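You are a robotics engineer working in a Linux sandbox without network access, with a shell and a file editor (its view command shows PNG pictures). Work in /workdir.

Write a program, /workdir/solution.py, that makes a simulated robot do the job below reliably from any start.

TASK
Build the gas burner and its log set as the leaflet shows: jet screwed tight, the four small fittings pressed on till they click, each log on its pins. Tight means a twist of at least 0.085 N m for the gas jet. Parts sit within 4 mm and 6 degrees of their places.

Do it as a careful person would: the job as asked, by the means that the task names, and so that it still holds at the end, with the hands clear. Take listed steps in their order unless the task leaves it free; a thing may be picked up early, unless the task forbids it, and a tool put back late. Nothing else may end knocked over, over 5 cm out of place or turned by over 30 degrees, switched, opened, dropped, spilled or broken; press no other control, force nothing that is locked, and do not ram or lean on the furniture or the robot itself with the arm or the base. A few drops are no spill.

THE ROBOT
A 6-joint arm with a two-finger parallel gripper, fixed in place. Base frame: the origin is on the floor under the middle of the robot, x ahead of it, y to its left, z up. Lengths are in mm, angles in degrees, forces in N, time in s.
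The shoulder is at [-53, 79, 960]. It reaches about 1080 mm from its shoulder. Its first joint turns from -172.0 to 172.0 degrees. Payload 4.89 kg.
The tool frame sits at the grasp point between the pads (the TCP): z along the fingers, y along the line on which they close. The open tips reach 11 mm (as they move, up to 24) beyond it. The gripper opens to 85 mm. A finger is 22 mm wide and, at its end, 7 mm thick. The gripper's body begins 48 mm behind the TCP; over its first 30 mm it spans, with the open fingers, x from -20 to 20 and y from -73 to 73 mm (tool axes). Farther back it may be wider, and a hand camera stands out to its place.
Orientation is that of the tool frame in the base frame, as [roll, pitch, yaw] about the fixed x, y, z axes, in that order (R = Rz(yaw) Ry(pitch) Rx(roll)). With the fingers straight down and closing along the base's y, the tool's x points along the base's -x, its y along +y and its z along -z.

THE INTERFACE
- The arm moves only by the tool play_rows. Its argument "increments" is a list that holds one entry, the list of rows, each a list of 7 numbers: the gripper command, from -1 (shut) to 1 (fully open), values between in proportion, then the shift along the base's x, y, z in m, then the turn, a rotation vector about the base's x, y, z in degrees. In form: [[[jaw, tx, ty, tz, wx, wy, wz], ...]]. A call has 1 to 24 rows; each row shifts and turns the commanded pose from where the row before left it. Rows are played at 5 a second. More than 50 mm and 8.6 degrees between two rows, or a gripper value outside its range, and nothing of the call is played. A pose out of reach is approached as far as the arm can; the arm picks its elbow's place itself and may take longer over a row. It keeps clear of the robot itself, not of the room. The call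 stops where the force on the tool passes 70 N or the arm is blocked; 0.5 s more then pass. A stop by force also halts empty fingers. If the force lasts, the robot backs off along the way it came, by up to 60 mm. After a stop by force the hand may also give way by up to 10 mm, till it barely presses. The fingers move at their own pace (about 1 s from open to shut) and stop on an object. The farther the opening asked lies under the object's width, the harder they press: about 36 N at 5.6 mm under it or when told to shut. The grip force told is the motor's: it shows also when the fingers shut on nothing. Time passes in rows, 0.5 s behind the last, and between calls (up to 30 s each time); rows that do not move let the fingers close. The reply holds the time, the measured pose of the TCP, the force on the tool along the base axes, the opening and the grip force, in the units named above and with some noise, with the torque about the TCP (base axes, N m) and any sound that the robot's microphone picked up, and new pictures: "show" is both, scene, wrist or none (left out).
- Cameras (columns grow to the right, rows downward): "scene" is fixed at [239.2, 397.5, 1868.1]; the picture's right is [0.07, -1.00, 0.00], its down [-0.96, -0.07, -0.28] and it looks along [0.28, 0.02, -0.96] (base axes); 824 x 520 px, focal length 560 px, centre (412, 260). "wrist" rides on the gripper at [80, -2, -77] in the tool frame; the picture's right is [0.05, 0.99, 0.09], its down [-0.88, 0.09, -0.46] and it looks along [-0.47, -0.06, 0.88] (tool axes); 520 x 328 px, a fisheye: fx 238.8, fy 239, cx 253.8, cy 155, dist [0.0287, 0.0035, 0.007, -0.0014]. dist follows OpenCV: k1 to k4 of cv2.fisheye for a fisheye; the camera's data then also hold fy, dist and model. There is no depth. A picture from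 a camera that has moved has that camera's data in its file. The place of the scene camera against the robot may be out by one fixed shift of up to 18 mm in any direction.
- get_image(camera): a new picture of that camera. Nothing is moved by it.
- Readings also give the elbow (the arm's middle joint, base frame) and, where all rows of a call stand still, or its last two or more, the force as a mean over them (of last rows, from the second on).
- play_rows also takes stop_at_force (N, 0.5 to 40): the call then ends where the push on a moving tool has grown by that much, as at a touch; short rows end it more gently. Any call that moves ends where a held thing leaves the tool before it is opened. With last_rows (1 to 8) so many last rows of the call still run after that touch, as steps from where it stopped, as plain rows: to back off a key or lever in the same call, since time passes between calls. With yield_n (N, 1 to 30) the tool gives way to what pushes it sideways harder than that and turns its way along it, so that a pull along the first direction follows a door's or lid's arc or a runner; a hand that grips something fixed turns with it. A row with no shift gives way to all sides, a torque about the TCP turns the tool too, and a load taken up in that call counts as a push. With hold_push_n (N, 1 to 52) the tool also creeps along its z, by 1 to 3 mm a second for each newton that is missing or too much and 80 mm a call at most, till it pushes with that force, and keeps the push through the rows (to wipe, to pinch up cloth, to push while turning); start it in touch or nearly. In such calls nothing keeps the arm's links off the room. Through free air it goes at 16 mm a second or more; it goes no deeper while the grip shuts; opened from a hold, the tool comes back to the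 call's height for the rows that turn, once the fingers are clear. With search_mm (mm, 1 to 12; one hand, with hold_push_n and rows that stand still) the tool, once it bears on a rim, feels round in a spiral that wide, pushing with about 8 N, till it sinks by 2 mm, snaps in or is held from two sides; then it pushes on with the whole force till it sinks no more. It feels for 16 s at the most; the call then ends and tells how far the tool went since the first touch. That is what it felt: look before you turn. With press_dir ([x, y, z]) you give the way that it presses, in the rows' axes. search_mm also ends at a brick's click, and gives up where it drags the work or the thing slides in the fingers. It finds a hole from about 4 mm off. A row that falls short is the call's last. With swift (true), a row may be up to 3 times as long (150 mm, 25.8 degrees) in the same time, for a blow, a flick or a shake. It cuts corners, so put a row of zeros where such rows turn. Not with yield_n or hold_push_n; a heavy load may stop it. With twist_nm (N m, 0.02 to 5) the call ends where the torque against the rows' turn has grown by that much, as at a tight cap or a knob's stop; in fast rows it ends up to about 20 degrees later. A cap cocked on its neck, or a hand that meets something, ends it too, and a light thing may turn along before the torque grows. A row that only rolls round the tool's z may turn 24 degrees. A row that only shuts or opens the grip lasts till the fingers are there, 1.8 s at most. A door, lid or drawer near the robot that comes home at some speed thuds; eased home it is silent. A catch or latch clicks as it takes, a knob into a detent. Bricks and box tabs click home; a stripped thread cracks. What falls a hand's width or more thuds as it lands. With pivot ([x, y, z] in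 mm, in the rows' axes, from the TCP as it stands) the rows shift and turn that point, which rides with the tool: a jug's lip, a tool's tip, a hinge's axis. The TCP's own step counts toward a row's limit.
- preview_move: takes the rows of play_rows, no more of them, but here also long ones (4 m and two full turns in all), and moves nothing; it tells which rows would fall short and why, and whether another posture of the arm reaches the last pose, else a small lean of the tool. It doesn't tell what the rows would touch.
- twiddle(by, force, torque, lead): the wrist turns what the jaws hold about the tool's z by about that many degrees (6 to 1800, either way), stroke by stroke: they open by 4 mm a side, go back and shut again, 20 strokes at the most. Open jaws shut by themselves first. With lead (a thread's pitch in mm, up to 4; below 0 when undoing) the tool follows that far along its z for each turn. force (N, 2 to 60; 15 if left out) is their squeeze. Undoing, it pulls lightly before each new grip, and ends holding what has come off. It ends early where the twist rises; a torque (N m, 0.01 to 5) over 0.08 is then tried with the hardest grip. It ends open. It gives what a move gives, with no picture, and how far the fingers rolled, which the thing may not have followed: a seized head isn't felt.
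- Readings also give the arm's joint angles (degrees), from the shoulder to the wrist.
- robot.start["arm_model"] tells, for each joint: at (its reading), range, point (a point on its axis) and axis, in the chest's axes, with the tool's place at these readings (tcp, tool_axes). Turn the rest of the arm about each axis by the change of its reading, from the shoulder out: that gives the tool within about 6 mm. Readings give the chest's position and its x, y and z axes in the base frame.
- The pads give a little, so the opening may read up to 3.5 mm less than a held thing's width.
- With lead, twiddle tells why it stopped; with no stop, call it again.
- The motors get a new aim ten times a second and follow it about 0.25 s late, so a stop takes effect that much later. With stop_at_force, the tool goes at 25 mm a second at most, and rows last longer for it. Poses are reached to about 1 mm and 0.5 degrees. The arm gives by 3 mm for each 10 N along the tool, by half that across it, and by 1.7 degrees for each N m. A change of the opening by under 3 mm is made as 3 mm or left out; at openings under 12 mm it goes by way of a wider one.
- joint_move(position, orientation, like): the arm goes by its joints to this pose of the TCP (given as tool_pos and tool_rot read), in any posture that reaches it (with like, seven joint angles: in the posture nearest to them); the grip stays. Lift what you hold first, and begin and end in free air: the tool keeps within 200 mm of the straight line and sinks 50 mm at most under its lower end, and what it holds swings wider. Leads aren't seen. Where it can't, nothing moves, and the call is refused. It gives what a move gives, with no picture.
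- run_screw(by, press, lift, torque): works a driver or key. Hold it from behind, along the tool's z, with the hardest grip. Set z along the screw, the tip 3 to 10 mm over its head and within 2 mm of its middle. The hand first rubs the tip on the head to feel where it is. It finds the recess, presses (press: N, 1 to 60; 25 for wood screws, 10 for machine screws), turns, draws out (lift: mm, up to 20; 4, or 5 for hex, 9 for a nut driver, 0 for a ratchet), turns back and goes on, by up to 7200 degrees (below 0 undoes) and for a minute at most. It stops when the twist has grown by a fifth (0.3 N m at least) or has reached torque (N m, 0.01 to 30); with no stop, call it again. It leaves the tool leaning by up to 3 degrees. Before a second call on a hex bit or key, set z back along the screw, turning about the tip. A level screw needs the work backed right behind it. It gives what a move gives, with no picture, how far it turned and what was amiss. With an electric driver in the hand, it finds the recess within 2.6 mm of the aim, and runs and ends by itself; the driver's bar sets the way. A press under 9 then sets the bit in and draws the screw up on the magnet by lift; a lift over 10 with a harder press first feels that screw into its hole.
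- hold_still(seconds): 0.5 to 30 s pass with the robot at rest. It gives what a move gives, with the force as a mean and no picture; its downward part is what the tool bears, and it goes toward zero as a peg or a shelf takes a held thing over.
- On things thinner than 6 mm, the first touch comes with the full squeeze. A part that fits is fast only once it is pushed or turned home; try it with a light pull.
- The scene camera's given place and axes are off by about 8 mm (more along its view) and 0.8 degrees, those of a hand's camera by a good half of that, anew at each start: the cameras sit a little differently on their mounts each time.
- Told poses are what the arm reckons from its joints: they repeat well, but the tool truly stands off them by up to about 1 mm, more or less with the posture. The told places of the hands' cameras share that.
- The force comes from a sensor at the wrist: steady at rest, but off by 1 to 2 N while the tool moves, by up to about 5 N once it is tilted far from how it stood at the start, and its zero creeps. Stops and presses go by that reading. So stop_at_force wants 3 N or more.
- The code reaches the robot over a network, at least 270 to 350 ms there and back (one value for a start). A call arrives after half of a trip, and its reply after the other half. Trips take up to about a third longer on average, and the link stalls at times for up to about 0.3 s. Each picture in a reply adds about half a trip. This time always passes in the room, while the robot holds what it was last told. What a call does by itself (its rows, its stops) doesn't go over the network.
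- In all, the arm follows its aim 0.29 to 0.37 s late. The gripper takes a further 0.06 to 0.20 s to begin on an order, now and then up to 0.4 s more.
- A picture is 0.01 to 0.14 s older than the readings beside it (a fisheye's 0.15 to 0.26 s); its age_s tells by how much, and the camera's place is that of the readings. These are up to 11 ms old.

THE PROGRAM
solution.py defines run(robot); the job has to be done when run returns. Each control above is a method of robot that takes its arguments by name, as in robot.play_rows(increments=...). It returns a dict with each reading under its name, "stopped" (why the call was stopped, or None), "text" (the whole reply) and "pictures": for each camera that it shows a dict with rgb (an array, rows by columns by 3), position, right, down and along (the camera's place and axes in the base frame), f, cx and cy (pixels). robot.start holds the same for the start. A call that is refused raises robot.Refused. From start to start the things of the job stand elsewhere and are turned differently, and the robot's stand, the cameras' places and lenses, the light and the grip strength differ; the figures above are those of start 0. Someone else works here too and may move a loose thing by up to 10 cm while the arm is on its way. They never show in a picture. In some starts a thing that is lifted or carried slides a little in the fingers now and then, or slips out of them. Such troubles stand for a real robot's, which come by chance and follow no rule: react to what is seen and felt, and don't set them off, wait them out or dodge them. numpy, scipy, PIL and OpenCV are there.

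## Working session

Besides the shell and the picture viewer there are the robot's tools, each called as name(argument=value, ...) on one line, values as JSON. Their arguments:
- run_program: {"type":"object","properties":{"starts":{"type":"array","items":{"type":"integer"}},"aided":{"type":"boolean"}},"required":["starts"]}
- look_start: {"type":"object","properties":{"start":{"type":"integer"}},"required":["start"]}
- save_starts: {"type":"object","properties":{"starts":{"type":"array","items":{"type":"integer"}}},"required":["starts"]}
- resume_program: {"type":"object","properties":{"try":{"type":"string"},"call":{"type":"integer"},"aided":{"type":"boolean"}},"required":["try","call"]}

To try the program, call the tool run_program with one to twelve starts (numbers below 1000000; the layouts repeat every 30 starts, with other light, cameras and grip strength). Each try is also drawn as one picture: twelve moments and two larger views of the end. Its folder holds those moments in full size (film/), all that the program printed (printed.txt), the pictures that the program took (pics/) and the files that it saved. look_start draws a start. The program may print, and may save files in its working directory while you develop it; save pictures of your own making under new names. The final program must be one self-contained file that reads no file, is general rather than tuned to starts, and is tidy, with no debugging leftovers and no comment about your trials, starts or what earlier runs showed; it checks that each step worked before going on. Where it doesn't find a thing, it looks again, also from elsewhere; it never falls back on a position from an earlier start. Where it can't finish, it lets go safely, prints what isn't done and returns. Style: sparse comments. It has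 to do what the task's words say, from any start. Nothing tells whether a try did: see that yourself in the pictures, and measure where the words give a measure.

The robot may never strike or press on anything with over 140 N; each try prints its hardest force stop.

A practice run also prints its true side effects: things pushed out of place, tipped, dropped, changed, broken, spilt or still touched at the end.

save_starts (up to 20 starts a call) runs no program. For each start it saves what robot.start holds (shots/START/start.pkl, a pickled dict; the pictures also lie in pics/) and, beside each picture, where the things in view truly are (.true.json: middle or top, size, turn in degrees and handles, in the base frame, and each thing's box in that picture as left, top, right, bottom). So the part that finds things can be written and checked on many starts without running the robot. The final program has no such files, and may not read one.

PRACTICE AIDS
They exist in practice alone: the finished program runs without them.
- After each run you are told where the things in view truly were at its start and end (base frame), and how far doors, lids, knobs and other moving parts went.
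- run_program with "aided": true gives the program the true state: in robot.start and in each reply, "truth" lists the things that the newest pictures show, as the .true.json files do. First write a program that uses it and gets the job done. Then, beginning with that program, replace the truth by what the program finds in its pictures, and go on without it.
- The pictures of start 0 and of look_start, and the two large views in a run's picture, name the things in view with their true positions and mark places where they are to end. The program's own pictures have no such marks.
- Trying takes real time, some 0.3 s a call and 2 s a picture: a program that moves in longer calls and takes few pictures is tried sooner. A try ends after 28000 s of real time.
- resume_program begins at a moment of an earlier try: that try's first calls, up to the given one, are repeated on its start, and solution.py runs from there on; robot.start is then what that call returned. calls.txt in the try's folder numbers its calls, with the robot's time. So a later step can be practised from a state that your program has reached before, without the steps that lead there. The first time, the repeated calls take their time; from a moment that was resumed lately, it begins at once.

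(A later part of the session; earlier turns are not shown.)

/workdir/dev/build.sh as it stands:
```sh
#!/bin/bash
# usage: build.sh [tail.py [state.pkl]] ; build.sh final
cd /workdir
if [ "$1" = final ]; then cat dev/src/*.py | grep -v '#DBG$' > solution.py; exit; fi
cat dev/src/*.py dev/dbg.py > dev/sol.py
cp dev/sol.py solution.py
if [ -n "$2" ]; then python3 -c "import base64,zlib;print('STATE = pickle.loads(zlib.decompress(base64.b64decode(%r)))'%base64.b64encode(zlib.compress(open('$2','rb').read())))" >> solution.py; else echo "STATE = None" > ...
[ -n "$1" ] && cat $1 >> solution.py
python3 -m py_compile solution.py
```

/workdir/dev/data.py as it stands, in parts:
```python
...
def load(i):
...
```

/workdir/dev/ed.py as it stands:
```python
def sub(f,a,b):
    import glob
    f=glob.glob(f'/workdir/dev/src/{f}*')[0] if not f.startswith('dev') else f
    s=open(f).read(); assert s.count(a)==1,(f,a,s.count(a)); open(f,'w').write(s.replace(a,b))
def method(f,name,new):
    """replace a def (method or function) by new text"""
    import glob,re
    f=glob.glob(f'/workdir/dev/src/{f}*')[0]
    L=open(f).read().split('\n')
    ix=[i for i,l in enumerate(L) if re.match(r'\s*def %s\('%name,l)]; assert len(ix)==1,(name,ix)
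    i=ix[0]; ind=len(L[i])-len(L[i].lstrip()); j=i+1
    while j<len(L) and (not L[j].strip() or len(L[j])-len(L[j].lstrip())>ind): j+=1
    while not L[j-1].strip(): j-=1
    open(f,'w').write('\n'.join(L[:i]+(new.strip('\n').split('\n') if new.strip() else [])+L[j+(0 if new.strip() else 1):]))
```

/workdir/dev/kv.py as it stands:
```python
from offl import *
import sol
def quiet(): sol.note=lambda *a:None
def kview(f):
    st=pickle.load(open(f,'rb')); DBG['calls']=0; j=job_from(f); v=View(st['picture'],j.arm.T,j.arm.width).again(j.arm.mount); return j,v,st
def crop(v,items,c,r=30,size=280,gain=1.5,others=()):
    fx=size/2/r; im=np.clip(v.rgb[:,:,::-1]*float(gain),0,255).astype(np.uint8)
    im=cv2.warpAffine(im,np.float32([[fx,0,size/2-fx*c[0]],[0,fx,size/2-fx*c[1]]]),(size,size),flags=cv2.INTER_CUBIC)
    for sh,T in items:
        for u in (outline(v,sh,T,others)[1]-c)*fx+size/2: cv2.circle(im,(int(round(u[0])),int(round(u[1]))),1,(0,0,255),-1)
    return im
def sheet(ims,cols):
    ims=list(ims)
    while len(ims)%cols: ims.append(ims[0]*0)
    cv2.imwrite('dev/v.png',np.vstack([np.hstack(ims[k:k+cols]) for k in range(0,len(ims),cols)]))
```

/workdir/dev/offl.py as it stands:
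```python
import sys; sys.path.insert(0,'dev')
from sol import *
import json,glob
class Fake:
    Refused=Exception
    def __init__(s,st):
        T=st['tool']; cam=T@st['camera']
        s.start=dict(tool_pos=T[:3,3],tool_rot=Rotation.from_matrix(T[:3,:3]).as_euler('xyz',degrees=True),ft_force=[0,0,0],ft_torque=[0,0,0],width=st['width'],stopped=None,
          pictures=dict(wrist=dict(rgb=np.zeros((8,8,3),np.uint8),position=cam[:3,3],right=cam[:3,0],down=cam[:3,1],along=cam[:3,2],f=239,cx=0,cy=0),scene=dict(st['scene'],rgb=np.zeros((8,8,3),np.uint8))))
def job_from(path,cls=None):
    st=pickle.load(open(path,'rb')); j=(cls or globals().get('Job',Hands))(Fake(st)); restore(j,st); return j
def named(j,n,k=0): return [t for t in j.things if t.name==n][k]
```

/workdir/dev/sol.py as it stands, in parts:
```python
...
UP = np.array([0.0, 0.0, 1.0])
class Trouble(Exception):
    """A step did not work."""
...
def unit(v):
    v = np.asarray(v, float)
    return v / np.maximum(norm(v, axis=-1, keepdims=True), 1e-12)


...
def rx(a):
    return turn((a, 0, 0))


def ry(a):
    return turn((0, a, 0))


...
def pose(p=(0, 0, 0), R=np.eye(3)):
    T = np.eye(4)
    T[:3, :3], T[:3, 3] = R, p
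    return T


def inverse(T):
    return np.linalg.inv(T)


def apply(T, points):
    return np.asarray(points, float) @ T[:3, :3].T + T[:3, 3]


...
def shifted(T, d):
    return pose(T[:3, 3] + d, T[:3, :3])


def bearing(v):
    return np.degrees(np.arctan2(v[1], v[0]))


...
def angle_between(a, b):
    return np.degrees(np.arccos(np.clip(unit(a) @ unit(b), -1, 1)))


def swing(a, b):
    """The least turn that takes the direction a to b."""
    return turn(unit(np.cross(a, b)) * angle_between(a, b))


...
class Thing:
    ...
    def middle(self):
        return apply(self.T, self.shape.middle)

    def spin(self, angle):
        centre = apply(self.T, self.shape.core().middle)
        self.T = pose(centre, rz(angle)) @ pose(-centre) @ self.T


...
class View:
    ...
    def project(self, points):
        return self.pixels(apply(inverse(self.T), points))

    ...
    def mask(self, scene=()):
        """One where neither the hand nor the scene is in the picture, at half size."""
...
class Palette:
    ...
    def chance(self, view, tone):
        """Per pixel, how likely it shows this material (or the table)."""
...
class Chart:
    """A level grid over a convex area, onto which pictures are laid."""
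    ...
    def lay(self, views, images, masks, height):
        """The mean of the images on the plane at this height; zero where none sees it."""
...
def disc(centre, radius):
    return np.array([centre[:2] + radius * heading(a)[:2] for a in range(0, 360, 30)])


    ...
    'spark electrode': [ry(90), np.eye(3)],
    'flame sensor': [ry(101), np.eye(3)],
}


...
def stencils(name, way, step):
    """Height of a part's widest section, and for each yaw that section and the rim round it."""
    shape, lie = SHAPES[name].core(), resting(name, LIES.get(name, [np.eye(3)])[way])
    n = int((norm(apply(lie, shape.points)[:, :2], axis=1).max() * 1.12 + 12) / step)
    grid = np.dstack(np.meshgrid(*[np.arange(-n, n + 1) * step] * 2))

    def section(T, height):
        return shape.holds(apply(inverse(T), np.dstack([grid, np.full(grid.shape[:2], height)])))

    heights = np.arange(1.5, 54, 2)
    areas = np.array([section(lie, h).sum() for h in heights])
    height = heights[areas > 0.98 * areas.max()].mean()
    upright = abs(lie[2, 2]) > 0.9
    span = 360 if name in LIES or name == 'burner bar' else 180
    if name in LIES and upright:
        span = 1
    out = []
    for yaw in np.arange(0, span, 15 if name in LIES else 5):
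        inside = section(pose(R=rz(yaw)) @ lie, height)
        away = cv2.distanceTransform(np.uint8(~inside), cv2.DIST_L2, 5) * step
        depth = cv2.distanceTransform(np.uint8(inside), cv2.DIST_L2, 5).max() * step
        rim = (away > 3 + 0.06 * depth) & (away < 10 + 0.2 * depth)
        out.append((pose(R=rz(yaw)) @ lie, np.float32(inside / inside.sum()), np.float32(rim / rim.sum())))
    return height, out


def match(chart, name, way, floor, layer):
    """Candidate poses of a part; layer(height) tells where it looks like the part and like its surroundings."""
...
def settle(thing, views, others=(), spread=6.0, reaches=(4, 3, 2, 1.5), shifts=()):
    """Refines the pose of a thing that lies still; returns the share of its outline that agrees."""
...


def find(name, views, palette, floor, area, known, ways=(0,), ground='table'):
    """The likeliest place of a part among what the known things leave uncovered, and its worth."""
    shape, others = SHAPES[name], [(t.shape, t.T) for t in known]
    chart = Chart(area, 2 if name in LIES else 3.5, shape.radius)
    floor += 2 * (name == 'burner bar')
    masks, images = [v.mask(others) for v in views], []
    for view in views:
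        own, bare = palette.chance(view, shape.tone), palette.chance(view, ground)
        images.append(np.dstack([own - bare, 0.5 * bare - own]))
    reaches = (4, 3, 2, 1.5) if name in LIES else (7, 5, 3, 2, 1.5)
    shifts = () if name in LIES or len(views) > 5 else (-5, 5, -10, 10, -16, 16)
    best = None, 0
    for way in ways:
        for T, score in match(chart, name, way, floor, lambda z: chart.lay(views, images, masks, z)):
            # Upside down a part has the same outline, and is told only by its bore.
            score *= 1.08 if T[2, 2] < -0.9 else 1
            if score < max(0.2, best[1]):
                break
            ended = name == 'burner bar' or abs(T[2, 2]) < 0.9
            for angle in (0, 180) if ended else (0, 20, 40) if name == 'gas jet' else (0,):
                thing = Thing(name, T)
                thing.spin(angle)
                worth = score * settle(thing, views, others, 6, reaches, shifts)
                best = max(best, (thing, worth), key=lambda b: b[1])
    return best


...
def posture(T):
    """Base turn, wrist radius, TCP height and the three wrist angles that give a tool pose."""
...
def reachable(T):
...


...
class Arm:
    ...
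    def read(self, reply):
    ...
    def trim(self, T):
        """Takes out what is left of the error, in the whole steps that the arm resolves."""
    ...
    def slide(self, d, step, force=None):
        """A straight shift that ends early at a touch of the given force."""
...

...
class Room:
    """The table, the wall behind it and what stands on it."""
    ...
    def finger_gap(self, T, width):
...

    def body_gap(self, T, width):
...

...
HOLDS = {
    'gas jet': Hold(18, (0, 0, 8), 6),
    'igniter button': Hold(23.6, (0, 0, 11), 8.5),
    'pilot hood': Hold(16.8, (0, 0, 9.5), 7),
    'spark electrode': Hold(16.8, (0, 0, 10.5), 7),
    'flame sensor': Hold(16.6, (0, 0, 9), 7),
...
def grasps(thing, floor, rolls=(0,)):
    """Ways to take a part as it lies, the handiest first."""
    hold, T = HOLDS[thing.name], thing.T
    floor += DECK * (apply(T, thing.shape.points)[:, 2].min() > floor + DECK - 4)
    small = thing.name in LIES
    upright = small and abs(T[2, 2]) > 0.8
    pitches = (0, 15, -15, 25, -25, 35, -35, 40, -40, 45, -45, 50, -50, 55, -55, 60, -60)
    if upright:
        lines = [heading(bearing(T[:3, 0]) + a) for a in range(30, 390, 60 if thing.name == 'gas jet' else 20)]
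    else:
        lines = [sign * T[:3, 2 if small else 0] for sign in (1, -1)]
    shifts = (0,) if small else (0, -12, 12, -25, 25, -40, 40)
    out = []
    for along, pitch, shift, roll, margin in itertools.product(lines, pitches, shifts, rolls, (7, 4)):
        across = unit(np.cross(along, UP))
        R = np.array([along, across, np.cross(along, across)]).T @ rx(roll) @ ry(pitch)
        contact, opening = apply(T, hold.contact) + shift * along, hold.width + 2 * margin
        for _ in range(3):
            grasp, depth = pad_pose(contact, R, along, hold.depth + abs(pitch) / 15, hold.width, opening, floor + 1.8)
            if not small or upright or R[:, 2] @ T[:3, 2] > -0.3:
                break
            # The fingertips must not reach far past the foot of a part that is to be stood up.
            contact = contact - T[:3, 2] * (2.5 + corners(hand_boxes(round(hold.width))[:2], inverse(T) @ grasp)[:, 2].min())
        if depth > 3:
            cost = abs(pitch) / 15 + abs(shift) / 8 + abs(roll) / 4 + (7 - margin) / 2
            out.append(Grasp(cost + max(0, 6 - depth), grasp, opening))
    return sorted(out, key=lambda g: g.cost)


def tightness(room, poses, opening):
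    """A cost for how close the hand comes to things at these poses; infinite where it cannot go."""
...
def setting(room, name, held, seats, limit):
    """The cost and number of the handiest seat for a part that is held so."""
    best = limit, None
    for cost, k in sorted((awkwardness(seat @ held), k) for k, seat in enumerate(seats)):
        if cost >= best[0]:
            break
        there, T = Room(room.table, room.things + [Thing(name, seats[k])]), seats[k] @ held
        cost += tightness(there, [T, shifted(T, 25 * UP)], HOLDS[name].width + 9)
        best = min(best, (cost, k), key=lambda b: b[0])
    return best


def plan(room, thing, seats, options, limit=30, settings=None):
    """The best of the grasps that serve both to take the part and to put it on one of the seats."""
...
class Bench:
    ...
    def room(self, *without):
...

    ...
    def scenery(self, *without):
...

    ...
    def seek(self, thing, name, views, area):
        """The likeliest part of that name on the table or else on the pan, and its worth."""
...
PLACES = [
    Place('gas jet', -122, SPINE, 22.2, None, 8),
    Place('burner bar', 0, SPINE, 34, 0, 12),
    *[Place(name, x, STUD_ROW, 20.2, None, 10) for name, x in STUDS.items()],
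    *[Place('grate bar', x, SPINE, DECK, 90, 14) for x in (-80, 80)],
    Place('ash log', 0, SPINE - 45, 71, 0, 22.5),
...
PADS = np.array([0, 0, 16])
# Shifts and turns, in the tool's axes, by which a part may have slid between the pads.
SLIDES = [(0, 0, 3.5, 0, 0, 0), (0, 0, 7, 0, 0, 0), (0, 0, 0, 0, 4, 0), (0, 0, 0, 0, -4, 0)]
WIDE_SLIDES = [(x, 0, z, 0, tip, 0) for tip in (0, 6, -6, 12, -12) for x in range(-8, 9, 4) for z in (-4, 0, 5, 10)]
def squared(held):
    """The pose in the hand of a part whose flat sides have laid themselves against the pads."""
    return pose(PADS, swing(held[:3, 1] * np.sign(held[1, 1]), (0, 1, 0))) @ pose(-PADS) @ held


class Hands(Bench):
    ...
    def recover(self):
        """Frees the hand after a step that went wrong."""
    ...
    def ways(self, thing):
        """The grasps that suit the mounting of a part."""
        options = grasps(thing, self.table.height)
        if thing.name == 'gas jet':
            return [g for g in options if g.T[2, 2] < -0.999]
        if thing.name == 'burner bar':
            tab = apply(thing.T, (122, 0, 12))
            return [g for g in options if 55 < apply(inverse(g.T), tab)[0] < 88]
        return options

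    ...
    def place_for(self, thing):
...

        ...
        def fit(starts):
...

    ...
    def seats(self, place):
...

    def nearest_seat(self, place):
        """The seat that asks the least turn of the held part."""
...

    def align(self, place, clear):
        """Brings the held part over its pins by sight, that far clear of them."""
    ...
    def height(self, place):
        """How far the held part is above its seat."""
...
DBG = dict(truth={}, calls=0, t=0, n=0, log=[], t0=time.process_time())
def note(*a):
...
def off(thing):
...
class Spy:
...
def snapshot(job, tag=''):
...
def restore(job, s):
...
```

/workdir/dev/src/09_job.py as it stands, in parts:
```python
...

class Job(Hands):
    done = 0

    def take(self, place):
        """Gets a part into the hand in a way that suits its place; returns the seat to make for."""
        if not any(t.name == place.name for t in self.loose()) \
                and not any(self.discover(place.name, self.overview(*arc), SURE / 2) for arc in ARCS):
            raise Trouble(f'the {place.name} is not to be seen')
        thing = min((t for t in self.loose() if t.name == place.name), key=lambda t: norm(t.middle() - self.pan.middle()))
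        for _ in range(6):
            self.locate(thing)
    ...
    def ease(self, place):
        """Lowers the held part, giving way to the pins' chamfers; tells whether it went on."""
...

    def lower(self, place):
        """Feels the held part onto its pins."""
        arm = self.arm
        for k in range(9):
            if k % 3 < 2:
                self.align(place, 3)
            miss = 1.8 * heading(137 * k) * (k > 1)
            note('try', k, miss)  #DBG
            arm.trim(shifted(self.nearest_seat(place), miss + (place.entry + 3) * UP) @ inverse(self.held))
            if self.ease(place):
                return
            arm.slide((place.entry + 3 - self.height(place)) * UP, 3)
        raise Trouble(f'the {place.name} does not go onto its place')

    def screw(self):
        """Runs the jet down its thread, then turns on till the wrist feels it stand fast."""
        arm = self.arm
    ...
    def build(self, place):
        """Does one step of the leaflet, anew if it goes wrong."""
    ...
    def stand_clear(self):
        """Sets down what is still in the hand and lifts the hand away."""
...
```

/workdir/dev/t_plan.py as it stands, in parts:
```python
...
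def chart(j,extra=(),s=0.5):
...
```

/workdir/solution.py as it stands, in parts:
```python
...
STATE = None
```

```bash
cd /workdir && ls runs/036_start61/k0143* && cat > dev/t1.py <<'P'
from kv import *
quiet()
ims=[]
for f in glob.glob('runs/036_start61/k0143*')+glob.glob('runs/036_start61/k0128*'):
    j,v,st=kview(f); t=named(j,'gas jet'); name=t.name; print(st['truth'][name])
    c=v.project(t.middle()); ims.append(crop(v,[],c,30,200,1.2))
    others=j.scenery(t); chart=Chart(disc(t.middle(),40),2,t.shape.radius); views=[v]; masks=[v.mask(others)]
    own,bare=j.palette.chance(v,'brass'),j.palette.chance(v,'table'); images=[np.dstack([own-bare,0.5*bare-own])]
    for way in (0,1):
        for T,score in list(match(chart,name,way,j.table.height,lambda z: chart.lay(views,images,masks,z)))[:1]:
            for a in (0,) if way==0 else range(0,360,60):
                th=Thing(name,T); th.spin(a); y0=bearing(th.T[:3,2]); ag=settle(th,views,others,6)
                print(way,round(score,2),a,round(ag,2),y0,bearing(th.T[:3,2])); ims.append(crop(v,[(th.shape,th.T)],c,30,200,1.2))
sheet(ims,8)
P
python3 dev/t1.py
```

```text
runs/036_start61/k0143_spot14.pkl
[{'name': 'gas jet', 'centre': [309.0, 660.0, 752.0], 'size': [18.0, 21.0, 19.0], 'yaw': 14.0, 'tilt': 90, 'foot_top_z': [738.0, 765.0]}]
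0 1.35 0 0.58 0.0 -107.07704574452708
1 1.34 0 0.49 -14.999999999999996 -15.319270572307234
1 1.34 60 0.59 45.0 43.859995149386165
1 1.34 120 0.33 105.0 106.44024836340051
1 1.34 180 0.4 165.00000000000003 157.61049474588964
1 1.34 240 0.7 -135.00000000000003 -126.33310121682412
1 1.34 300 0.58 -74.99999999999999 -76.80178290438617
[{'name': 'gas jet', 'centre': [314.0, 670.0, 752.0], 'size': [18.0, 21.0, 19.0], 'yaw': -18.0, 'tilt': 90, 'foot_top_z': [738.0, 765.0]}]
0 1.39 0 0.45 0.0 68.4616314200946
1 1.4 0 0.93 75.0 71.91916925515284
1 1.4 60 0.57 135.0 160.83931229736805
1 1.4 120 0.48 -165.00000000000003 -163.60984770747976
1 1.4 180 0.45 -105.00000000000001 -106.13875383089027
1 1.4 240 0.53 -45.00000000000003 -44.778741157003424
1 1.4 300 0.41 15.000000000000009 6.911945094494206
```

View /workdir/dev/v.png

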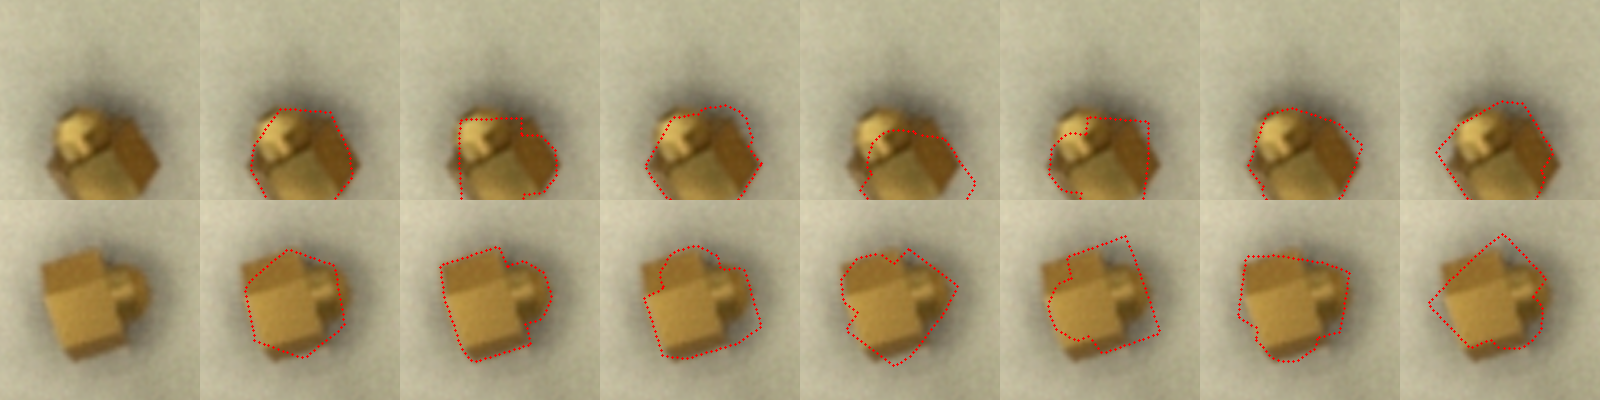

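```bash
cd /workdir && grep -n 'LIES' dev/src/*.py | cut -c1-190 && cat dev/tail*.py | head -60; ls dev
```

```text
dev/src/04_finding.py:92:LIES = {
dev/src/04_finding.py:104:    shape, lie = SHAPES[name].core(), resting(name, LIES.get(name, [np.eye(3)])[way])
dev/src/04_finding.py:115:    span = 360 if name in LIES or name == 'burner bar' else 180
dev/src/04_finding.py:116:    if name in LIES and upright:
dev/src/04_finding.py:119:    for yaw in np.arange(0, span, 15 if name in LIES else 5):
dev/src/04_finding.py:205:    chart = Chart(area, 2 if name in LIES else 3.5, shape.radius)
dev/src/04_finding.py:211:    reaches = (4, 3, 2, 1.5) if name in LIES else (7, 5, 3, 2, 1.5)
dev/src/04_finding.py:212:    shifts = () if name in LIES or len(views) > 5 else (-5, 5, -10, 10, -16, 16)
dev/src/06_grasps.py:44:    small = thing.name in LIES
dev/src/06_grasps.py:123:    arms = [0] if thing.name in LIES else np.array([-0.6, 0.6, -0.3, 0.3]) * thing.shape.radius
dev/src/07_bench.py:137:        ways, floor = range(len(LIES.get(name, [0]))), self.table.height
dev/src/07_bench.py:157:        rivals = [t for t in self.loose() if t.name in LIES and thing.name in LIES]
dev/src/07_bench.py:172:        if thing.name not in LIES:
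dev/src/08_hands.py:35:        agree = settle(thing, [view], self.scenery(thing), 2, shifts=() if thing.name in LIES else (-3.5, 3.5))
dev/src/08_hands.py:126:                              [g._replace(T=move @ g.T) for g in options], HANDY[thing.name in LIES], settings)
dev/src/08_hands.py:167:        thing.T = shifted(thing.T, pull * (1 if thing.name in LIES else 0.5))
dev/src/08_hands.py:181:        T, agree = fit(SLIDES[:2] if thing.name in LIES else SLIDES)
dev/src/09_job.py:18:            found = plan(self.room(), thing, self.seats(place), self.ways(thing), HANDY[thing.name in LIES] + 2)


def carry(job, place, hover=40):
    thing = min((t for t in job.things if t.name == place.name and t not in job.mounted), key=lambda t: norm(t.middle() - job.pan.middle()))
    for _ in range(5):
        job.locate(thing)
        found = plan(job.room(), thing, job.seats(place), job.ways(thing, place), HANDY[thing.name in LIES] + 2)
        if not found:
            job.fetch(thing, place)
            continue
        note('plan', thing.name, found.cost, posture(found.grasp.T).round(), posture(found.seat @ inverse(thing.T) @ found.grasp.T).round())
        if job.grip(thing, found.grasp):
            break
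    job.go(shifted(found.seat, hover * UP) @ inverse(job.held))
    job.align(place, hover)
    job.arm.trim(shifted(job.nearest_seat(place), (place.entry + 3) * UP) @ inverse(job.held))
    job.align(place, place.entry + 3)
    snapshot(job)
    return thing


def creep(job, place, n, limit, step=1):
    arm = job.arm
    for k in range(n):
        arm.play([[0, 0, -step, 0, 0, 0]] + [np.zeros(6)] * 2)
        note(job.height(place), arm.force, arm.torque, arm.width)
        if arm.force[2] > limit: break
    draw(arm.look(), [], 'touch', 2)


def run(robot):
    job = Hands(Spy(robot)); arm = job.arm
    restore(job, STATE)
    place = PLACES[5]
    top = apply(job.pan.T, (place.x, place.y, place.z + 21.2))
    arm.jaws(0)
    note(arm.width, tip_reach(0))
    T = pose(top + (tip_reach(0) + 6) * UP, hand_axes(bearing(arm.T[:3, 0])))
    arm.line(T); arm.trim(T)
    draw(arm.look(), [], 'over', 2)
    for k in range(32):
        arm.play([[0, 0, -1, 0, 0, 0]] + [np.zeros(6)] * 2)
        note(arm.T[2, 3] - tip_reach(0) - top[2], arm.force, arm.torque, arm.width, [x for x in arm.reply if 'sound' in x or 'hear' in x])
        if 'click' in arm.reply['text']: note(arm.reply['text'])
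        if arm.force[2] > 56: break
    draw(arm.look(), [], 'pressed', 2)
    arm.slide(30 * UP, 5)
    snapshot(job)
a.out
b.out
bak
build.sh
cache
crop.py
data.py
dbg.py
dv.py
e1.py
e2.py
e3.py
e4.py
ecommon.py
ed.py
ex1.py
ex2.py
ex3.py
ex4.py
fit.py
geo.py
kv.py
lib0.py
m0.png
m1.png
m2.png
m3.png
m34.png
m4.png
m_bar.py
m_big.py
m_pan.py
m_pan2.py
m_small.py
meas2.pkl
mj.py
mont.py
offl.py
pan0.pkl
reach.py
slips.py
sol.py
src
sum.sh
t.out
t.png
t.py
t1.py
t2.py
t_bar.py
t_btn.py
t_chk.py
t_chk2.py
t_find.py
t_leaf.py
t_meas.py
t_meas2.py
t_pan.py
t_plan.py
t_reg.py
t_wrong.py
tail.py
tr.py
v.png
v1.png
view.py
```

```bash
cd /workdir && cat > dev/e1.py <<'P'
import sys,re,glob; sys.path.insert(0,'dev')
from ed import *
for f in glob.glob('dev/src/*.py'):
    s=open(f).read(); open(f,'w').write(s.replace(' in LIES',' in SMALL'))
sub('04',"""LIES = {
    'gas jet'""","""SMALL = 'gas jet', 'igniter button', 'pilot hood', 'spark electrode', 'flame sensor'
SQUAT = 'gas jet', 'igniter button'
# The ways in which a part may lie, the usual one first.
LIES = {
    'gas jet'""")
sub('04',"""    'flame sensor': [ry(101), np.eye(3)],
""","""    'flame sensor': [ry(101), np.eye(3)],
    'grate bar': [np.eye(3), rx(98)],
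""")
sub('04',"""    upright = abs(lie[2, 2]) > 0.9
    span = 360 if name in SMALL or name == 'burner bar' else 180
    if name in SMALL and upright:
        span = 1
""","""    span = 360 if abs(lie[2, 2]) < 0.9 or name == 'burner bar' else 1 if name in SMALL else 180
""")
sub('04',"""def find(name,""",'''def spins(name, T):
    """Turns of a lying part that its stencil hardly tells apart."""
    if abs(T[2, 2]) < 0.9:
        return range(0, 360, 30 if name in SQUAT else 180)
    return {'burner bar': (0, 180), 'gas jet': (0, 20, 40)}.get(name, (0,))


def find(name,''')
sub('04',"""            ended = name == 'burner bar' or abs(T[2, 2]) < 0.9
            for angle in (0, 180) if ended else (0, 20, 40) if name == 'gas jet' else (0,):
""","""            for angle in spins(name, T):
""")
sub('04',"reaches = (4, 3, 2, 1.5) if name in SMALL else","reaches = (6, 4, 3, 2, 1.5) if name in SMALL else")
sub('06',"""    small = thing.name in SMALL
    upright = small and abs(T[2, 2]) > 0.8
""","""    small, upright = thing.name in SMALL, abs(T[2, 2]) > 0.8
""")
sub('06',"""    if upright:
        lines =""","""    if small and upright:
        lines =""")
sub('06',"""T[:3, 2 if small else 0] for sign in (1, -1)]
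    shifts = (0,) if small else (0, -12, 12, -25, 25, -40, 40)
""","""T[:3, 0 if upright else 2] for sign in (1, -1)]
    shifts = (0,) if small else (0, -12, 12, -25, 25, -40, 40)
    spots = [(np.add(hold.contact, (x, 0, 0)), abs(x) / 8) for x in shifts]
    if thing.name == 'grate bar' and not upright:
        spots = [((leg, 0, z), 0) for leg in (-68, 68) for z in (18, 13)]
""")
sub('06',"for along, pitch, shift, roll, margin in itertools.product(lines, pitches, shifts, rolls, (7, 4)):","for along, pitch, (spot, cost), roll, margin in itertools.product(lines, pitches, spots, rolls, (7, 4)):")
sub('06',"apply(T, hold.contact) + shift * along, hold.width","apply(T, spot), hold.width")
sub('06',"cost = abs(pitch) / 15 + abs(shift) / 8 + abs(roll)","cost += abs(pitch) / 15 + abs(roll)")
sub('08',"""    return pose(PADS, swing(held[:3, 1] * np.sign(held[1, 1]), (0, 1, 0))) @ pose(-PADS) @ held""",
"""    side = held[:3, abs(held[1, :3]).argmax()]
    return pose(PADS, swing(side * np.sign(side[1]), (0, 1, 0))) @ pose(-PADS) @ held""")
sub('08',"SLIDES = [(0, 0, 3.5, 0, 0, 0), (0, 0, 7, 0, 0, 0), (0, 0, 0, 0, 4, 0), (0, 0, 0, 0, -4, 0)]","SLIDES = [(0, 0, 0, 0, 4.5, 0), (0, 0, 0, 0, -4.5, 0), (0, 0, 3.5, 0, 0, 0), (0, 0, 7, 0, 0, 0)]")
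sub('08',"fit(SLIDES[:2] if thing.name in SMALL else SLIDES)","fit(SLIDES[2:] if thing.name in (*SQUAT, 'pilot hood') else SLIDES)")
method('09','lower','''
    def lower(self, place):
        """Feels the held part onto its pins."""
        arm = self.arm
        across = unit(arm.T[:3, 1] * (1, 1, 0))
        for k, (a, b) in enumerate(PROBES):
            if not (a or b):
                self.align(place, 3)
            miss = a * np.cross(across, UP) + b * across
            note('try', k, miss)  #DBG
            arm.trim(shifted(self.nearest_seat(place), miss + (place.entry + 3) * UP) @ inverse(self.held))
            if self.ease(place):
                return
            arm.slide((place.entry + 3 - self.height(place)) * UP, 3)
        raise Trouble(f'the {place.name} does not go onto its place')
''')
sub('09',"for k, (a, b) in enumerate(PROBES):","for a, b in PROBES:")
sub('09',"note('try', k, miss)","note('try', a, b)")
sub('09',"""

class Job(Hands):""","""# Offsets along and across the pads at which a part is tried; before each zero it is aligned anew.
PROBES = (0, 0), (0, 0), (2, 0), (-2, 0), (0, 0), (0, 1.8), (0, -1.8), (4, 0), (-4, 0)


class Job(Hands):""")
P
python3 dev/e1.py && sed -n 1,10p dev/src/09_job.py && cat dev/t_find.py && cat > dev/tail.py <<'P'


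def run(robot):
    job = Job.__new__(Job); job.robot = Spy(robot); job.arm = Arm(job.robot); job.doubt = 0.47
    restore(job, STATE)
    job.centre = job.pan.middle(); job.done = len(job.mounted)
    try:
        if job.load: job.recover()
        for place in PLACES[job.done:job.done + STATE.get('steps', 1)]:
            job.build(place)
    except Trouble as e:
        print('Stopped', e)
    job.stand_clear()
    snapshot(job)
P
ls runs/036_start62/k033* runs/036_start62/k034*; sed -n 336,343p runs/036_start62/calls.txt | cut -c1-150
```

```text
# ---------------------------------------------------------------- the job

# The fingers' opening, and the height on a fitting at which their tips bear when they press it on.
PRESS = {'pilot hood': (0, 36), 'spark electrode': (5, 28.6), 'flame sensor': (0, 44), 'igniter button': (0, 21.2)}
# Offsets along and across the pads at which a part is tried; before each zero it is aligned anew.
PROBES = (0, 0), (0, 0), (2, 0), (-2, 0), (0, 0), (0, 1.8), (0, -1.8), (4, 0), (-4, 0)


class Job(Hands):
    done = 0
from data import *
import time
ORDER=['leaflet','oak log','ash log','burner bar','grate bar','grate bar','birch log','birch log','charred log','igniter button','flame sensor','pilot hood','spark electrode','gas jet','wooden rest']
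for i in eval(sys.argv[1]):
    d=calibrated(i); t0=time.time()
    pan=[t for t in d['things'] if t.name=='burner pan'][0]
    pal=Palette(pan.T,d['views']); known=[pan]; table=Table(pan.T,d['views'],pal); o=f'{i}: {np.round(cv2.minAreaRect(table.area)[1])}'
    for n in ORDER:
        t,w=find(n,d['views'],pal,d['table'],table.area,known) if n!='leaflet' else find_leaflet(pan,d['views'],pal,table)
        tr=[x for x in d['things'] if x.name==n]
        if t is None: o+=f' {n[:5]} NONE'; continue
        known.append(t)
        if not tr: o+=f' {n[:5]} {w:.2f}?'; continue
        x=min(tr,key=lambda x:norm(x.middle()-t.middle()))
        e=norm((x.middle()-t.middle())[:2]); ax=2 if n in LIES else 0
        a=angle_between(x.T[:3,ax],t.T[:3,ax]); a=min(a,180-a) if n not in LIES and n not in('burner bar','leaflet') else a
        o+=f' {n[:5]} {w:.2f}'+(f' [{e:.0f}mm {a:.0f}deg]' if e>2.5 or a>(8 if n in LIES else 2) else '')
    print(o,round(time.time()-t0),flush=True)
runs/036_start62/k0341_spot5.pkl
runs/036_start62/k0348_spot5.pkl
336 767.1 s play_rows
337 768.7 s play_rows
338 770.6 s play_rows
339 772.4 s play_rows
340 776.9 s play_rows
341 777.2 s get_image
342 780.5 s play_rows
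343 780.8 s get_imagels: cannot access 'runs/036_start62/k033*': No such file or directory
```

```bash
cd /workdir && dev/build.sh dev/tail.py runs/036_start62/k0341_spot5.pkl && cat > dev/t1.py <<'P'
from kv import *
import time
j,v,st=kview('runs/036_start61/k0143_spot14.pkl'); t=named(j,'gas jet'); f,w=j.seek(t,t.name,[v],disc(t.middle(),40)); print(w,f.T[:3,2],off(f))
j,v,st=kview('runs/036_start62/k0341_spot5.pkl'); t=j.things[5]; t0=time.time(); f,w=j.seek(t,t.name,[v],disc(t.middle(),40)); print(w,f.T[:3,2],off(f),time.time()-t0)
t.T=f.T
print(plan(j.room(),t,j.seats(j.place_for(t)),j.ways(t),8))
stages=j.stages(t,()); op=grasps(t,j.table.height,(0,10,-10)); print(len(stages),len(op),time.time()-t0)
p=plan(j.room(),t,stages,op); print(p,time.time()-t0); print(posture(p.grasp.T),posture(p.seat@inverse(t.T)@p.grasp.T))
P
python3 dev/t1.py
```

```text
1.2661993100609577 [-0.24  0.97  0.  ] off [ 0.6 -0.1 -0. ] yaw 14.0 tilt 90
0.8609851031467833 [ 0.99  0.08 -0.14] off [ 0.1 -0.1 -0.2] yaw 5.0 tilt 98 1.0303518772125244
None
8 816 2.2468416690826416
None 5.803351879119873Traceback (most recent call last):
  File "/workdir/dev/t1.py", line 8, in <module>
    p=plan(j.room(),t,stages,op); print(p,time.time()-t0); print(posture(p.grasp.T),posture(p.seat@inverse(t.T)@p.grasp.T))
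                                                                         ^^^^^^^
AttributeError: 'NoneType' object has no attribute 'grasp'
```

```bash
cd /workdir && cat >> dev/t1.py <<'P'
P
sed -i '$d' dev/t1.py; cat >> dev/t1.py <<'P'
room=j.room(); rest=j.room(t); own=Room(j.table,[t])
print([ (s[:3,3].round(),round(bearing(s[:3,0]))) for s in stages])
seen=set()
for g in grasps(t,j.table.height):
    held=inverse(t.T)@g.T
    if held[2,2]>-0.4 or g.opening>30: continue
    o=[round(angle_between(held[:3,2],-UP)),held[:3,3].round(),reachable(g.T),posture(g.T).round(),round(room.finger_gap(g.T,g.opening),1),round(own.body_gap(g.T,g.opening),1),round(room.body_gap(g.T,g.opening),1)]
    print(*o,setting(rest,t.name,held,stages,30))
P
python3 dev/t1.py
```

```text
1.2661993100609577 [-0.24  0.97  0.  ] off [ 0.6 -0.1 -0. ] yaw 14.0 tilt 90
0.8609851031467833 [ 0.99  0.08 -0.14] off [ 0.1 -0.1 -0.2] yaw 5.0 tilt 98 1.018324613571167
None
8 816 2.227198362350464
[(array([ 211., -582.,  731.]), 0), (array([ 211., -582.,  731.]), 30), (array([ 211., -582.,  731.]), 60), (array([ 211., -582.,  731.]), 90), (array([ 211., -582.,  731.]), 120), (array([ 211., -582.,  731.]), 150), (array([ 211., -582.,  731.]), 180), (array([ 211., -582.,  731.]), -150)]
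65 [-68.  17.  26.] True [-78. 579. 761.  -4. 123.  98.] 3.8 16.4 16.4 (30, None)
65 [-68.  17.  21.] True [-79. 577. 761.  -4. 123.  98.] 3.8 16.4 16.4 (30, None)
65 [68. 17. 26.] True [-77. 448. 761.  -6. 123. 100.] 3.8 15.5 15.5 (30, None)
65 [68. 17. 21.] True [-77. 446. 761.  -5. 123. 100.] 3.8 16.4 16.4 (30, None)
65 [-68.  17.  26.] True [-78. 579. 761.  -4. 123. -82.] 3.8 16.4 16.4 (30, None)
65 [-68.  17.  21.] True [-79. 577. 761.  -4. 123. -82.] 3.8 16.4 16.4 (30, None)
65 [68. 17. 26.] True [-77. 448. 761.  -6. 123. -80.] 3.8 15.5 15.5 (30, None)
65 [68. 17. 21.] True [-77. 446. 761.  -5. 123. -80.] 3.8 16.4 16.4 (30, None)
55 [-68.  16.  27.] True [-76. 591. 759.  -9. 132. 103.] 3.8 11.7 11.7 (30, None)
55 [-68.  16.  22.] True [-76. 589. 760.  -9. 132. 103.] 3.8 12.4 12.4 (30, None)
55 [68. 16. 27.] True [-73. 464. 759. -11. 132. 106.] 3.8 10.8 10.8 (30, None)
55 [68. 16. 22.] True [-74. 461. 760. -11. 132. 106.] 3.8 12.4 12.4 (30, None)
55 [-68.  16.  27.] True [-76. 591. 759.  -9. 132. -77.] 3.8 11.7 11.7 (30, None)
55 [-68.  16.  22.] True [-76. 589. 760.  -9. 132. -77.] 3.8 12.4 12.4 (30, None)
55 [68. 16. 27.] True [-73. 464. 759. -11. 132. -74.] 3.8 10.8 10.8 (30, None)
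55 [68. 16. 22.] True [-74. 461. 760. -11. 132. -74.] 3.8 12.4 12.4 (30, None)
50 [-68.  15.  27.] True [-74. 598. 758. -12. 137. 106.] 3.8 6.5 6.5 (30, None)
50 [-68.  15.  22.] True [-75. 596. 759. -11. 137. 106.] 3.8 7.2 7.2 (30, None)
50 [68. 15. 27.] True [-72. 472. 758. -15. 136. 110.] 3.8 6.5 6.5 (30, None)
50 [68. 15. 22.] True [-72. 470. 759. -14. 136. 109.] 3.8 7.2 7.2 (30, None)
50 [-68.  15.  27.] True [-74. 598. 758. -12. 137. -74.] 3.8 9.1 9.1 (30, None)
50 [-68.  15.  22.] True [-75. 596. 759. -11. 137. -74.] 3.8 10.2 10.2 (30, None)
50 [68. 15. 27.] True [-72. 472. 758. -15. 136. -70.] 3.8 8.2 8.2 (30, None)
50 [68. 15. 22.] True [-72. 470. 759. -14. 136. -71.] 3.8 10.1 10.1 (30, None)
45 [-68.  14.  27.] True [-73. 604. 757. -15. 141. 110.] 3.8 -5.8 -5.8 (30, None)
45 [-68.  14.  22.] True [-74. 602. 758. -15. 141. 109.] 3.8 -5.1 -5.1 (30, None)
45 [68. 14. 27.] True [-71. 481. 757. -19. 141. 114.] 3.8 -5.8 -5.8 (30, None)
45 [68. 14. 22.] True [-71. 478. 758. -18. 141. 113.] 3.8 -5.1 -5.1 (30, None)
45 [-68.  14.  27.] True [-73. 604. 757. -15. 141. -70.] 3.8 6.5 6.5 (30, None)
45 [-68.  14.  22.] True [-74. 602. 758. -15. 141. -71.] 3.8 8.1 8.1 (30, None)
45 [68. 14. 27.] True [-71. 481. 757. -19. 141. -66.] 3.8 5.4 5.4 (30, None)
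45 [68. 14. 22.] True [-71. 478. 758. -18. 141. -67.] 3.8 7.9 7.9 (30, None)
40 [-68.  13.  28.] True [-72. 612. 756. -20. 146. 114.] 3.8 -18.0 -18.0 (30, None)
40 [-68.  13.  23.] True [-73. 609. 757. -19. 146. 113.] 3.8 -17.3 -17.3 (30, None)
40 [68. 13. 28.] True [-69. 490. 756. -24. 145. 118.] 3.8 -17.9 -17.9 (30, None)
40 [68. 13. 23.] True [-70. 487. 757. -23. 145. 118.] 3.8 -17.3 -17.3 (30, None)
40 [-68.  13.  28.] True [-72. 612. 756. -20. 146. -66.] 3.8 4.1 4.1 (30, None)
40 [-68.  13.  23.] True [-73. 609. 757. -19. 146. -67.] 3.8 5.9 5.9 (30, None)
40 [68. 13. 28.] True [-69. 490. 756. -24. 145. -62.] 3.8 2.4 2.4 (30, None)
40 [68. 13. 23.] True [-70. 487. 757. -23. 145. -62.] 3.8 5.5 5.5 (30, None)
35 [-68.  11.  27.] True [-72. 619. 755. -25. 150. 118.] 3.7 -30.0 -30.0 (30, None)
35 [-68.  11.  22.] True [-72. 617. 755. -24. 150. 118.] 3.8 -29.3 -29.3 (30, None)
35 [68. 11. 27.] True [-68. 499. 755. -30. 148. 124.] 3.5 -30.0 -30.0 (30, None)
35 [68. 11. 22.] True [-69. 496. 755. -29. 149. 123.] 3.8 -29.3 -29.3 (30, None)
35 [-68.  11.  27.] True [-72. 619. 755. -25. 150. -62.] 3.7 -1 -1 (30, None)
35 [-68.  11.  22.] True [-72. 617. 755. -24. 150. -62.] 3.8 3.6 3.6 (30, None)
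35 [68. 11. 27.] True [-68. 499. 755. -30. 148. -56.] 3.5 -1 -1 (30, None)
35 [68. 11. 22.] True [-69. 496. 755. -29. 149. -57.] 3.8 2.9 2.9 (30, None)
30 [-68.  10.  27.] True [-71. 628. 753. -32. 154. 124.] 1.7 -41.7 -41.7 (30, None)
30 [-68.  10.  22.] True [-71. 625. 754. -31. 154. 124.] 3.8 -41.0 -41.0 (30, None)
30 [68. 10. 27.] True [-68. 510. 753. -37. 152. 130.] 1.5 -41.7 -41.7 (30, None)
30 [68. 10. 22.] True [-68. 507. 754. -36. 152. 130.] 3.8 -41.0 -41.0 (30, None)
30 [-68.  10.  27.] True [-71. 628. 753. -32. 154. -56.] 1.7 -1.6 -1.6 (30, None)
30 [-68.  10.  22.] True [-71. 625. 754. -31. 154. -56.] 3.8 -0.9 -0.9 (30, None)
30 [68. 10. 27.] True [-68. 510. 753. -37. 152. -50.] 1.5 -1.6 -1.6 (30, None)
30 [68. 10. 22.] True [-68. 507. 754. -36. 152. -50.] 3.8 -0.9 -0.9 (30, None)
```

```bash
cd /workdir && cat > dev/e1.py <<'P'
import sys,re,glob; sys.path.insert(0,'dev')
from ed import *
sub('06',"""    best = limit, None
    for cost, k""","""    best, opening = (limit, None), HOLDS[name].width + 9
    for cost, k""")
sub('06',"cost += tightness(there, [T, shifted(T, 25 * UP)], HOLDS[name].width + 9)","cost += max(tightness(there, [T], opening), tightness(room, [shifted(T, 25 * UP)], opening))")
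sub('08',"""        if thing.name == 'gas jet':
            return [g for g""","""        if thing.name == 'grate bar' and thing.T[2, 2] < 0.8:
            return []
        if thing.name == 'gas jet':
            return [g for g""")
P
python3 dev/e1.py; dev/build.sh dev/tail.py runs/036_start62/k0341_spot5.pkl
```

```text
(no output)
```

resume_program(try="036_start62", call=341, aided=true)

```text
start 62: the program ran to its end; ended at 931 s after 77 calls; force stops 0; side effects: none; picture: runs/037_start62/film.png
truly, at the start (base frame, mm): burner bar middle [621.0, -212.0, 745.0], turned -49.0 degrees; grate bar middle [278.0, -549.0, 770.0], turned -114.0 degrees; grate bar middle [167.0, -612.0, 770.0], turned -167.0 degrees; oak log middle [894.0, -83.0, 755.0], turned -26.0 degrees; ash log middle [738.0, -119.0, 755.0], turned 136.0 degrees; birch log middle [106.0, -766.0, 743.0], turned -167.0 degrees; charred log middle [472.0, -781.0, 743.0], turned -139.0 degrees; birch log middle [331.0, -725.0, 743.0], turned -135.0 degrees; gas jet middle [55.0, -673.0, 740.0], turned 7.0 degrees; pilot hood middle [279.0, -381.0, 739.0], turned 104.0 degrees; spark electrode middle [400.0, -631.0, 739.0], turned -2.0 degrees; flame sensor middle [285.0, -486.0, 738.0], turned 137.0 degrees; igniter button middle [495.0, -630.0, 741.0], turned -89.0 degrees; burner pan middle [506.0, -397.0, 756.0], turned -133.0 degrees
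truly, at the end (base frame, mm): burner bar middle [521.0, -407.0, 776.0], turned -133.0 degrees; grate bar middle [573.0, -351.0, 786.0], turned 48.0 degrees; grate bar middle [466.0, -468.0, 786.0], turned 48.0 degrees; oak log middle [894.0, -83.0, 755.0], turned -26.0 degrees; ash log middle [738.0, -119.0, 755.0], turned 136.0 degrees; birch log middle [106.0, -766.0, 743.0], turned -167.0 degrees; charred log middle [472.0, -781.0, 743.0], turned -139.0 degrees; birch log middle [331.0, -725.0, 743.0], turned -135.0 degrees; pilot hood middle [500.0, -276.0, 769.0], turned 63.0 degrees; spark electrode middle [470.0, -309.0, 771.0], turned -178.0 degrees; flame sensor middle [439.0, -342.0, 773.0], turned 168.0 degrees; igniter button middle [368.0, -420.0, 761.0], turned 79.0 degrees; burner pan middle [506.0, -397.0, 756.0], turned -132.0 degrees; leaflet middle [767.0, -570.0, 863.0], turned -123.0 degrees; wooden rest middle [661.0, -229.0, 735.0], turned -152.0 degrees
grate bar: the part slipped out of the fingers
```

```bash
cd /workdir && cut -c1-200 runs/037_start62/notes.txt | grep -v 'register\|aligned'
```

```text
[343 779s cpu1] spot grate bar 0.84 off [ 0.3 -0.2 -0.2] yaw 5.0 tilt 98
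[345 782s cpu2] spot grate bar 0.75 off [ 0.1 -0.5 -0.2] yaw 5.0 tilt 98
[345 782s cpu5] fetch grate bar 8 7.00 [-76. 590. 760.  -9. 132. 103.] [ 211.41 -582.28  730.91]
[349 797s cpu5] last look 0.69 [0.02 0.19 0.04] off [ 0.2 -0.3 -0.2] yaw 5.0 tilt 98
[355 808s cpu5] gripped 17.90 [-0.6 -0.3 -0.5] [0.15 0.22 0.28]
[356 809s cpu5] lifted 17.90 [-0.3  0.1 -4.3] [-0.14  0.15  0.11]
[358 816s cpu5]    > play_rows stopped in row 1: the held thing left the tool; the commanded pose is now the measured one {} [0.9, -0.2, 3.0] 0.00
[358 816s cpu5] TROUBLE grate bar the part slipped out of the fingers
[362 825s cpu6] spot grate bar 0.55 off [ 0.1 -0.7 -0.2] yaw 77.0 tilt 98
[362 825s cpu9] fetch grate bar 8 7.02 [-74. 431. 760.  39. 109.  22.] [ 221.41 -582.28  730.91]
[365 836s cpu9] last look 0.58 [-0.73 -0.83  0.05] off [-0.7 -1.5 -0.2] yaw 77.0 tilt 98
[370 846s cpu9] gripped 17.90 [-0.9  0.3 -1.3] [0.46 0.39 0.07]
[371 847s cpu9] lifted 17.90 [-0.8  0.4 -5. ] [-0.23 -0.27  0.17]
[374 854s cpu9] measure 4 [ 0.14  0.52 -1.46] [-0.06  0.19 -0.05] 0.78 off [ 0.2 -0.5  0.7] yaw -90.0 tilt 0
[377 860s cpu9]    > play_rows stopped in row 6: TOUCH {} [0.9, 0.1, -0.5] 17.90
[377 860s cpu9] put 1.61 [ 0.9  0.1 -0.5]
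[381 868s cpu9] spot grate bar 1.05 off [ 0.6 -0.1 -0.3] yaw -90.0 tilt 0
[381 868s cpu10] plan grate bar 0.01 [-87. 489. 798.  -0.  90.  92.] [-62. 504. 814.   0.  90. -19.]
[384 875s cpu10] last look 0.91 [-0.7  -0.31  0.01] off [-0.1 -0.4 -0.3] yaw -90.0 tilt 0
[387 882s cpu10] gripped 17.90 [0.2 0.4 0. ] [0.15 0.08 0.06]
[388 884s cpu10] lifted 17.90 [ 0.2  0.7 -4. ] [-0.07  0.04  0.02]
[391 890s cpu10] measure 4 [ 0.06  0.28 -0.9 ] [-0.03 -0.15 -0.01] 0.78 off [0.7 0.3 1.2] yaw 47.0 tilt 0
[395 895s cpu10] measure 4 [ 0.24  0.11 -0.14] [ 0.04 -0.09 -0.01] 0.79 off [0.2 0.4 1.1] yaw 47.0 tilt 0
[399 902s cpu10] snapshot 
[400 902s cpu11] measure 4 [-0.04 -0.26 -0.13] [-0.09  0.07  0.02] 0.64 off [ 0.1 -0.2  1.2] yaw 47.0 tilt 0
[401 904s cpu11] try 0 0
[403 907s cpu11]    > play_rows stopped in row 4: TOUCH {} [0.2, 0.7, -3.5] 17.90
[403 907s cpu11] ease 14.91 [-0.2  0.3  0.1] [-0.02 -0.06  0.02]
[404 908s cpu11] ease 14.01 [0.2 0.5 0.9] [ 0.07 -0.16  0.07]
[405 910s cpu11] ease 11.71 [ 0.7  0.6 -0.4] [ 0.09 -0.01  0.08]
[406 912s cpu11] ease 10.92 [1.7 2.2 0.8] [ 0.07 -0.15  0.19]
[407 913s cpu11] ease 8.81 [-0.3  0.4  0.1] [-0.03 -0.03  0.04]
[408 915s cpu11] ease 7.91 [-0.3  0.  -0.1] [ 0.01 -0.04  0.02]
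[409 916s cpu11] ease 5.61 [-0.4  0.   0. ] [ 0.01 -0.08  0.02]
[410 918s cpu11] ease 4.71 [-0.4 -0.3  0.4] [ 0.05 -0.08  0.02]
[411 919s cpu11] ease 2.41 [-0.6  0.2  0.4] [-0.03 -0.11  0.01]
[412 921s cpu11] ease 1.61 [-0.2  0.1  0.2] [-0.02 -0.05  0.01]
[417 928s cpu11] check grate bar [ 0.59 -0.09  0.73] [ 0.14 -0.38 -0.15] 0.62 off [-0.9  0.  -0.4] yaw 48.0 tilt 0
[417 928s cpu11] snapshot 
[418 931s cpu11] snapshot 
```

```bash
cd /workdir && python3 - <<'P'
import pickle,numpy as np
np.set_printoptions(precision=1,suppress=True,linewidth=200)
for c,n,k,r in pickle.load(open('runs/037_start62/log.pkl','rb')):
    if 356<=c<=360 or c in(372,373):
        print(c,n,len(k['increments'][0]),r['tool_pos'],r['tool_rot'],r['ft_force'],r['ft_torque'],r['width'])
        if c in(357,358): print((np.array(k['increments'][0])[:,1:]*[1000,1000,1000,1,1,1]).T)
P
```

```text
356 play_rows 4 [191.1, -648.5, 785.3] [179.8, 42.8, 4.4] [-0.3, 0.1, -4.3] [-0.14, 0.15, 0.11] 17.9
357 play_rows 24 [279.0, -599.3, 813.4] [179.5, -55.1, 90.5] [0.4, -1.7, 0.9] [-0.04, -0.05, 0.19] 20.4
[[  0.    0.    0.    2.9   3.1   3.2   3.4   3.7   3.9   4.1   4.3   4.5   4.7   5.    5.2   5.3   5.5   5.7   5.8   5.9   6.    6.1   0.    0. ]
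 [  0.    0.    0.    1.5   2.1   2.6   3.    3.4   3.7   3.8   3.9   3.9   3.9   3.7   3.5   3.1   2.7   2.2   1.7   1.1   0.4  -0.3   0.    0. ]
 [ 32.7  32.7   0.   -0.4  -0.4  -0.4  -0.4  -0.4  -0.4  -0.4  -0.4  -0.4  -0.4  -0.4  -0.4  -0.4  -0.4  -0.4  -0.4  -0.4  -0.4  -0.4   0.  -30.6]
 [  0.    0.    0.    6.4   6.3   6.1   6.    5.8   5.6   5.5   5.3   5.1   4.9   4.6   4.4   4.2   4.    3.7   3.5   3.2   3.    2.7   0.    0. ]
 [  0.    0.    0.   -1.6  -1.9  -2.1  -2.4  -2.7  -2.9  -3.2  -3.4  -3.7  -3.9  -4.1  -4.4  -4.6  -4.7  -4.9  -5.1  -5.2  -5.3  -5.4   0.    0. ]
 [  0.    0.    0.    3.1   3.1   3.1   3.    3.    2.9   2.8   2.7   2.6   2.5   2.4   2.2   2.    1.8   1.6   1.4   1.2   0.9   0.7   0.    0. ]]
358 play_rows 2 [279.3, -598.5, 804.0] [179.9, -55.2, 90.2] [0.9, -0.2, 3.0] [-0.28, 0.09, 0.17] 0.0
[[  0.    0. ]
 [  0.    0. ]
 [-30.6   0. ]
 [  0.    0. ]
 [  0.    0. ]
 [  0.    0. ]]
359 play_rows 5 [279.3, -598.6, 804.1] [179.9, -55.1, 90.2] [0.8, -0.4, 2.6] [-0.23, 0.08, 0.15] 0.0
360 play_rows 4 [279.1, -598.8, 854.2] [179.9, -55.1, 90.2] [0.7, -0.5, 1.8] [-0.13, 0.09, 0.12] 0.0
372 play_rows 24 [290.1, -598.1, 813.2] [179.9, -55.3, 90.4] [1.0, -0.4, -1.0] [-0.22, -0.13, 0.15] 17.9
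373 play_rows 2 [289.8, -598.1, 783.0] [179.9, -55.2, 90.4] [0.9, -0.3, -1.0] [-0.25, -0.11, 0.14] 17.9
```

```bash
cd /workdir && dev/build.sh
```

```text
(no output)
```

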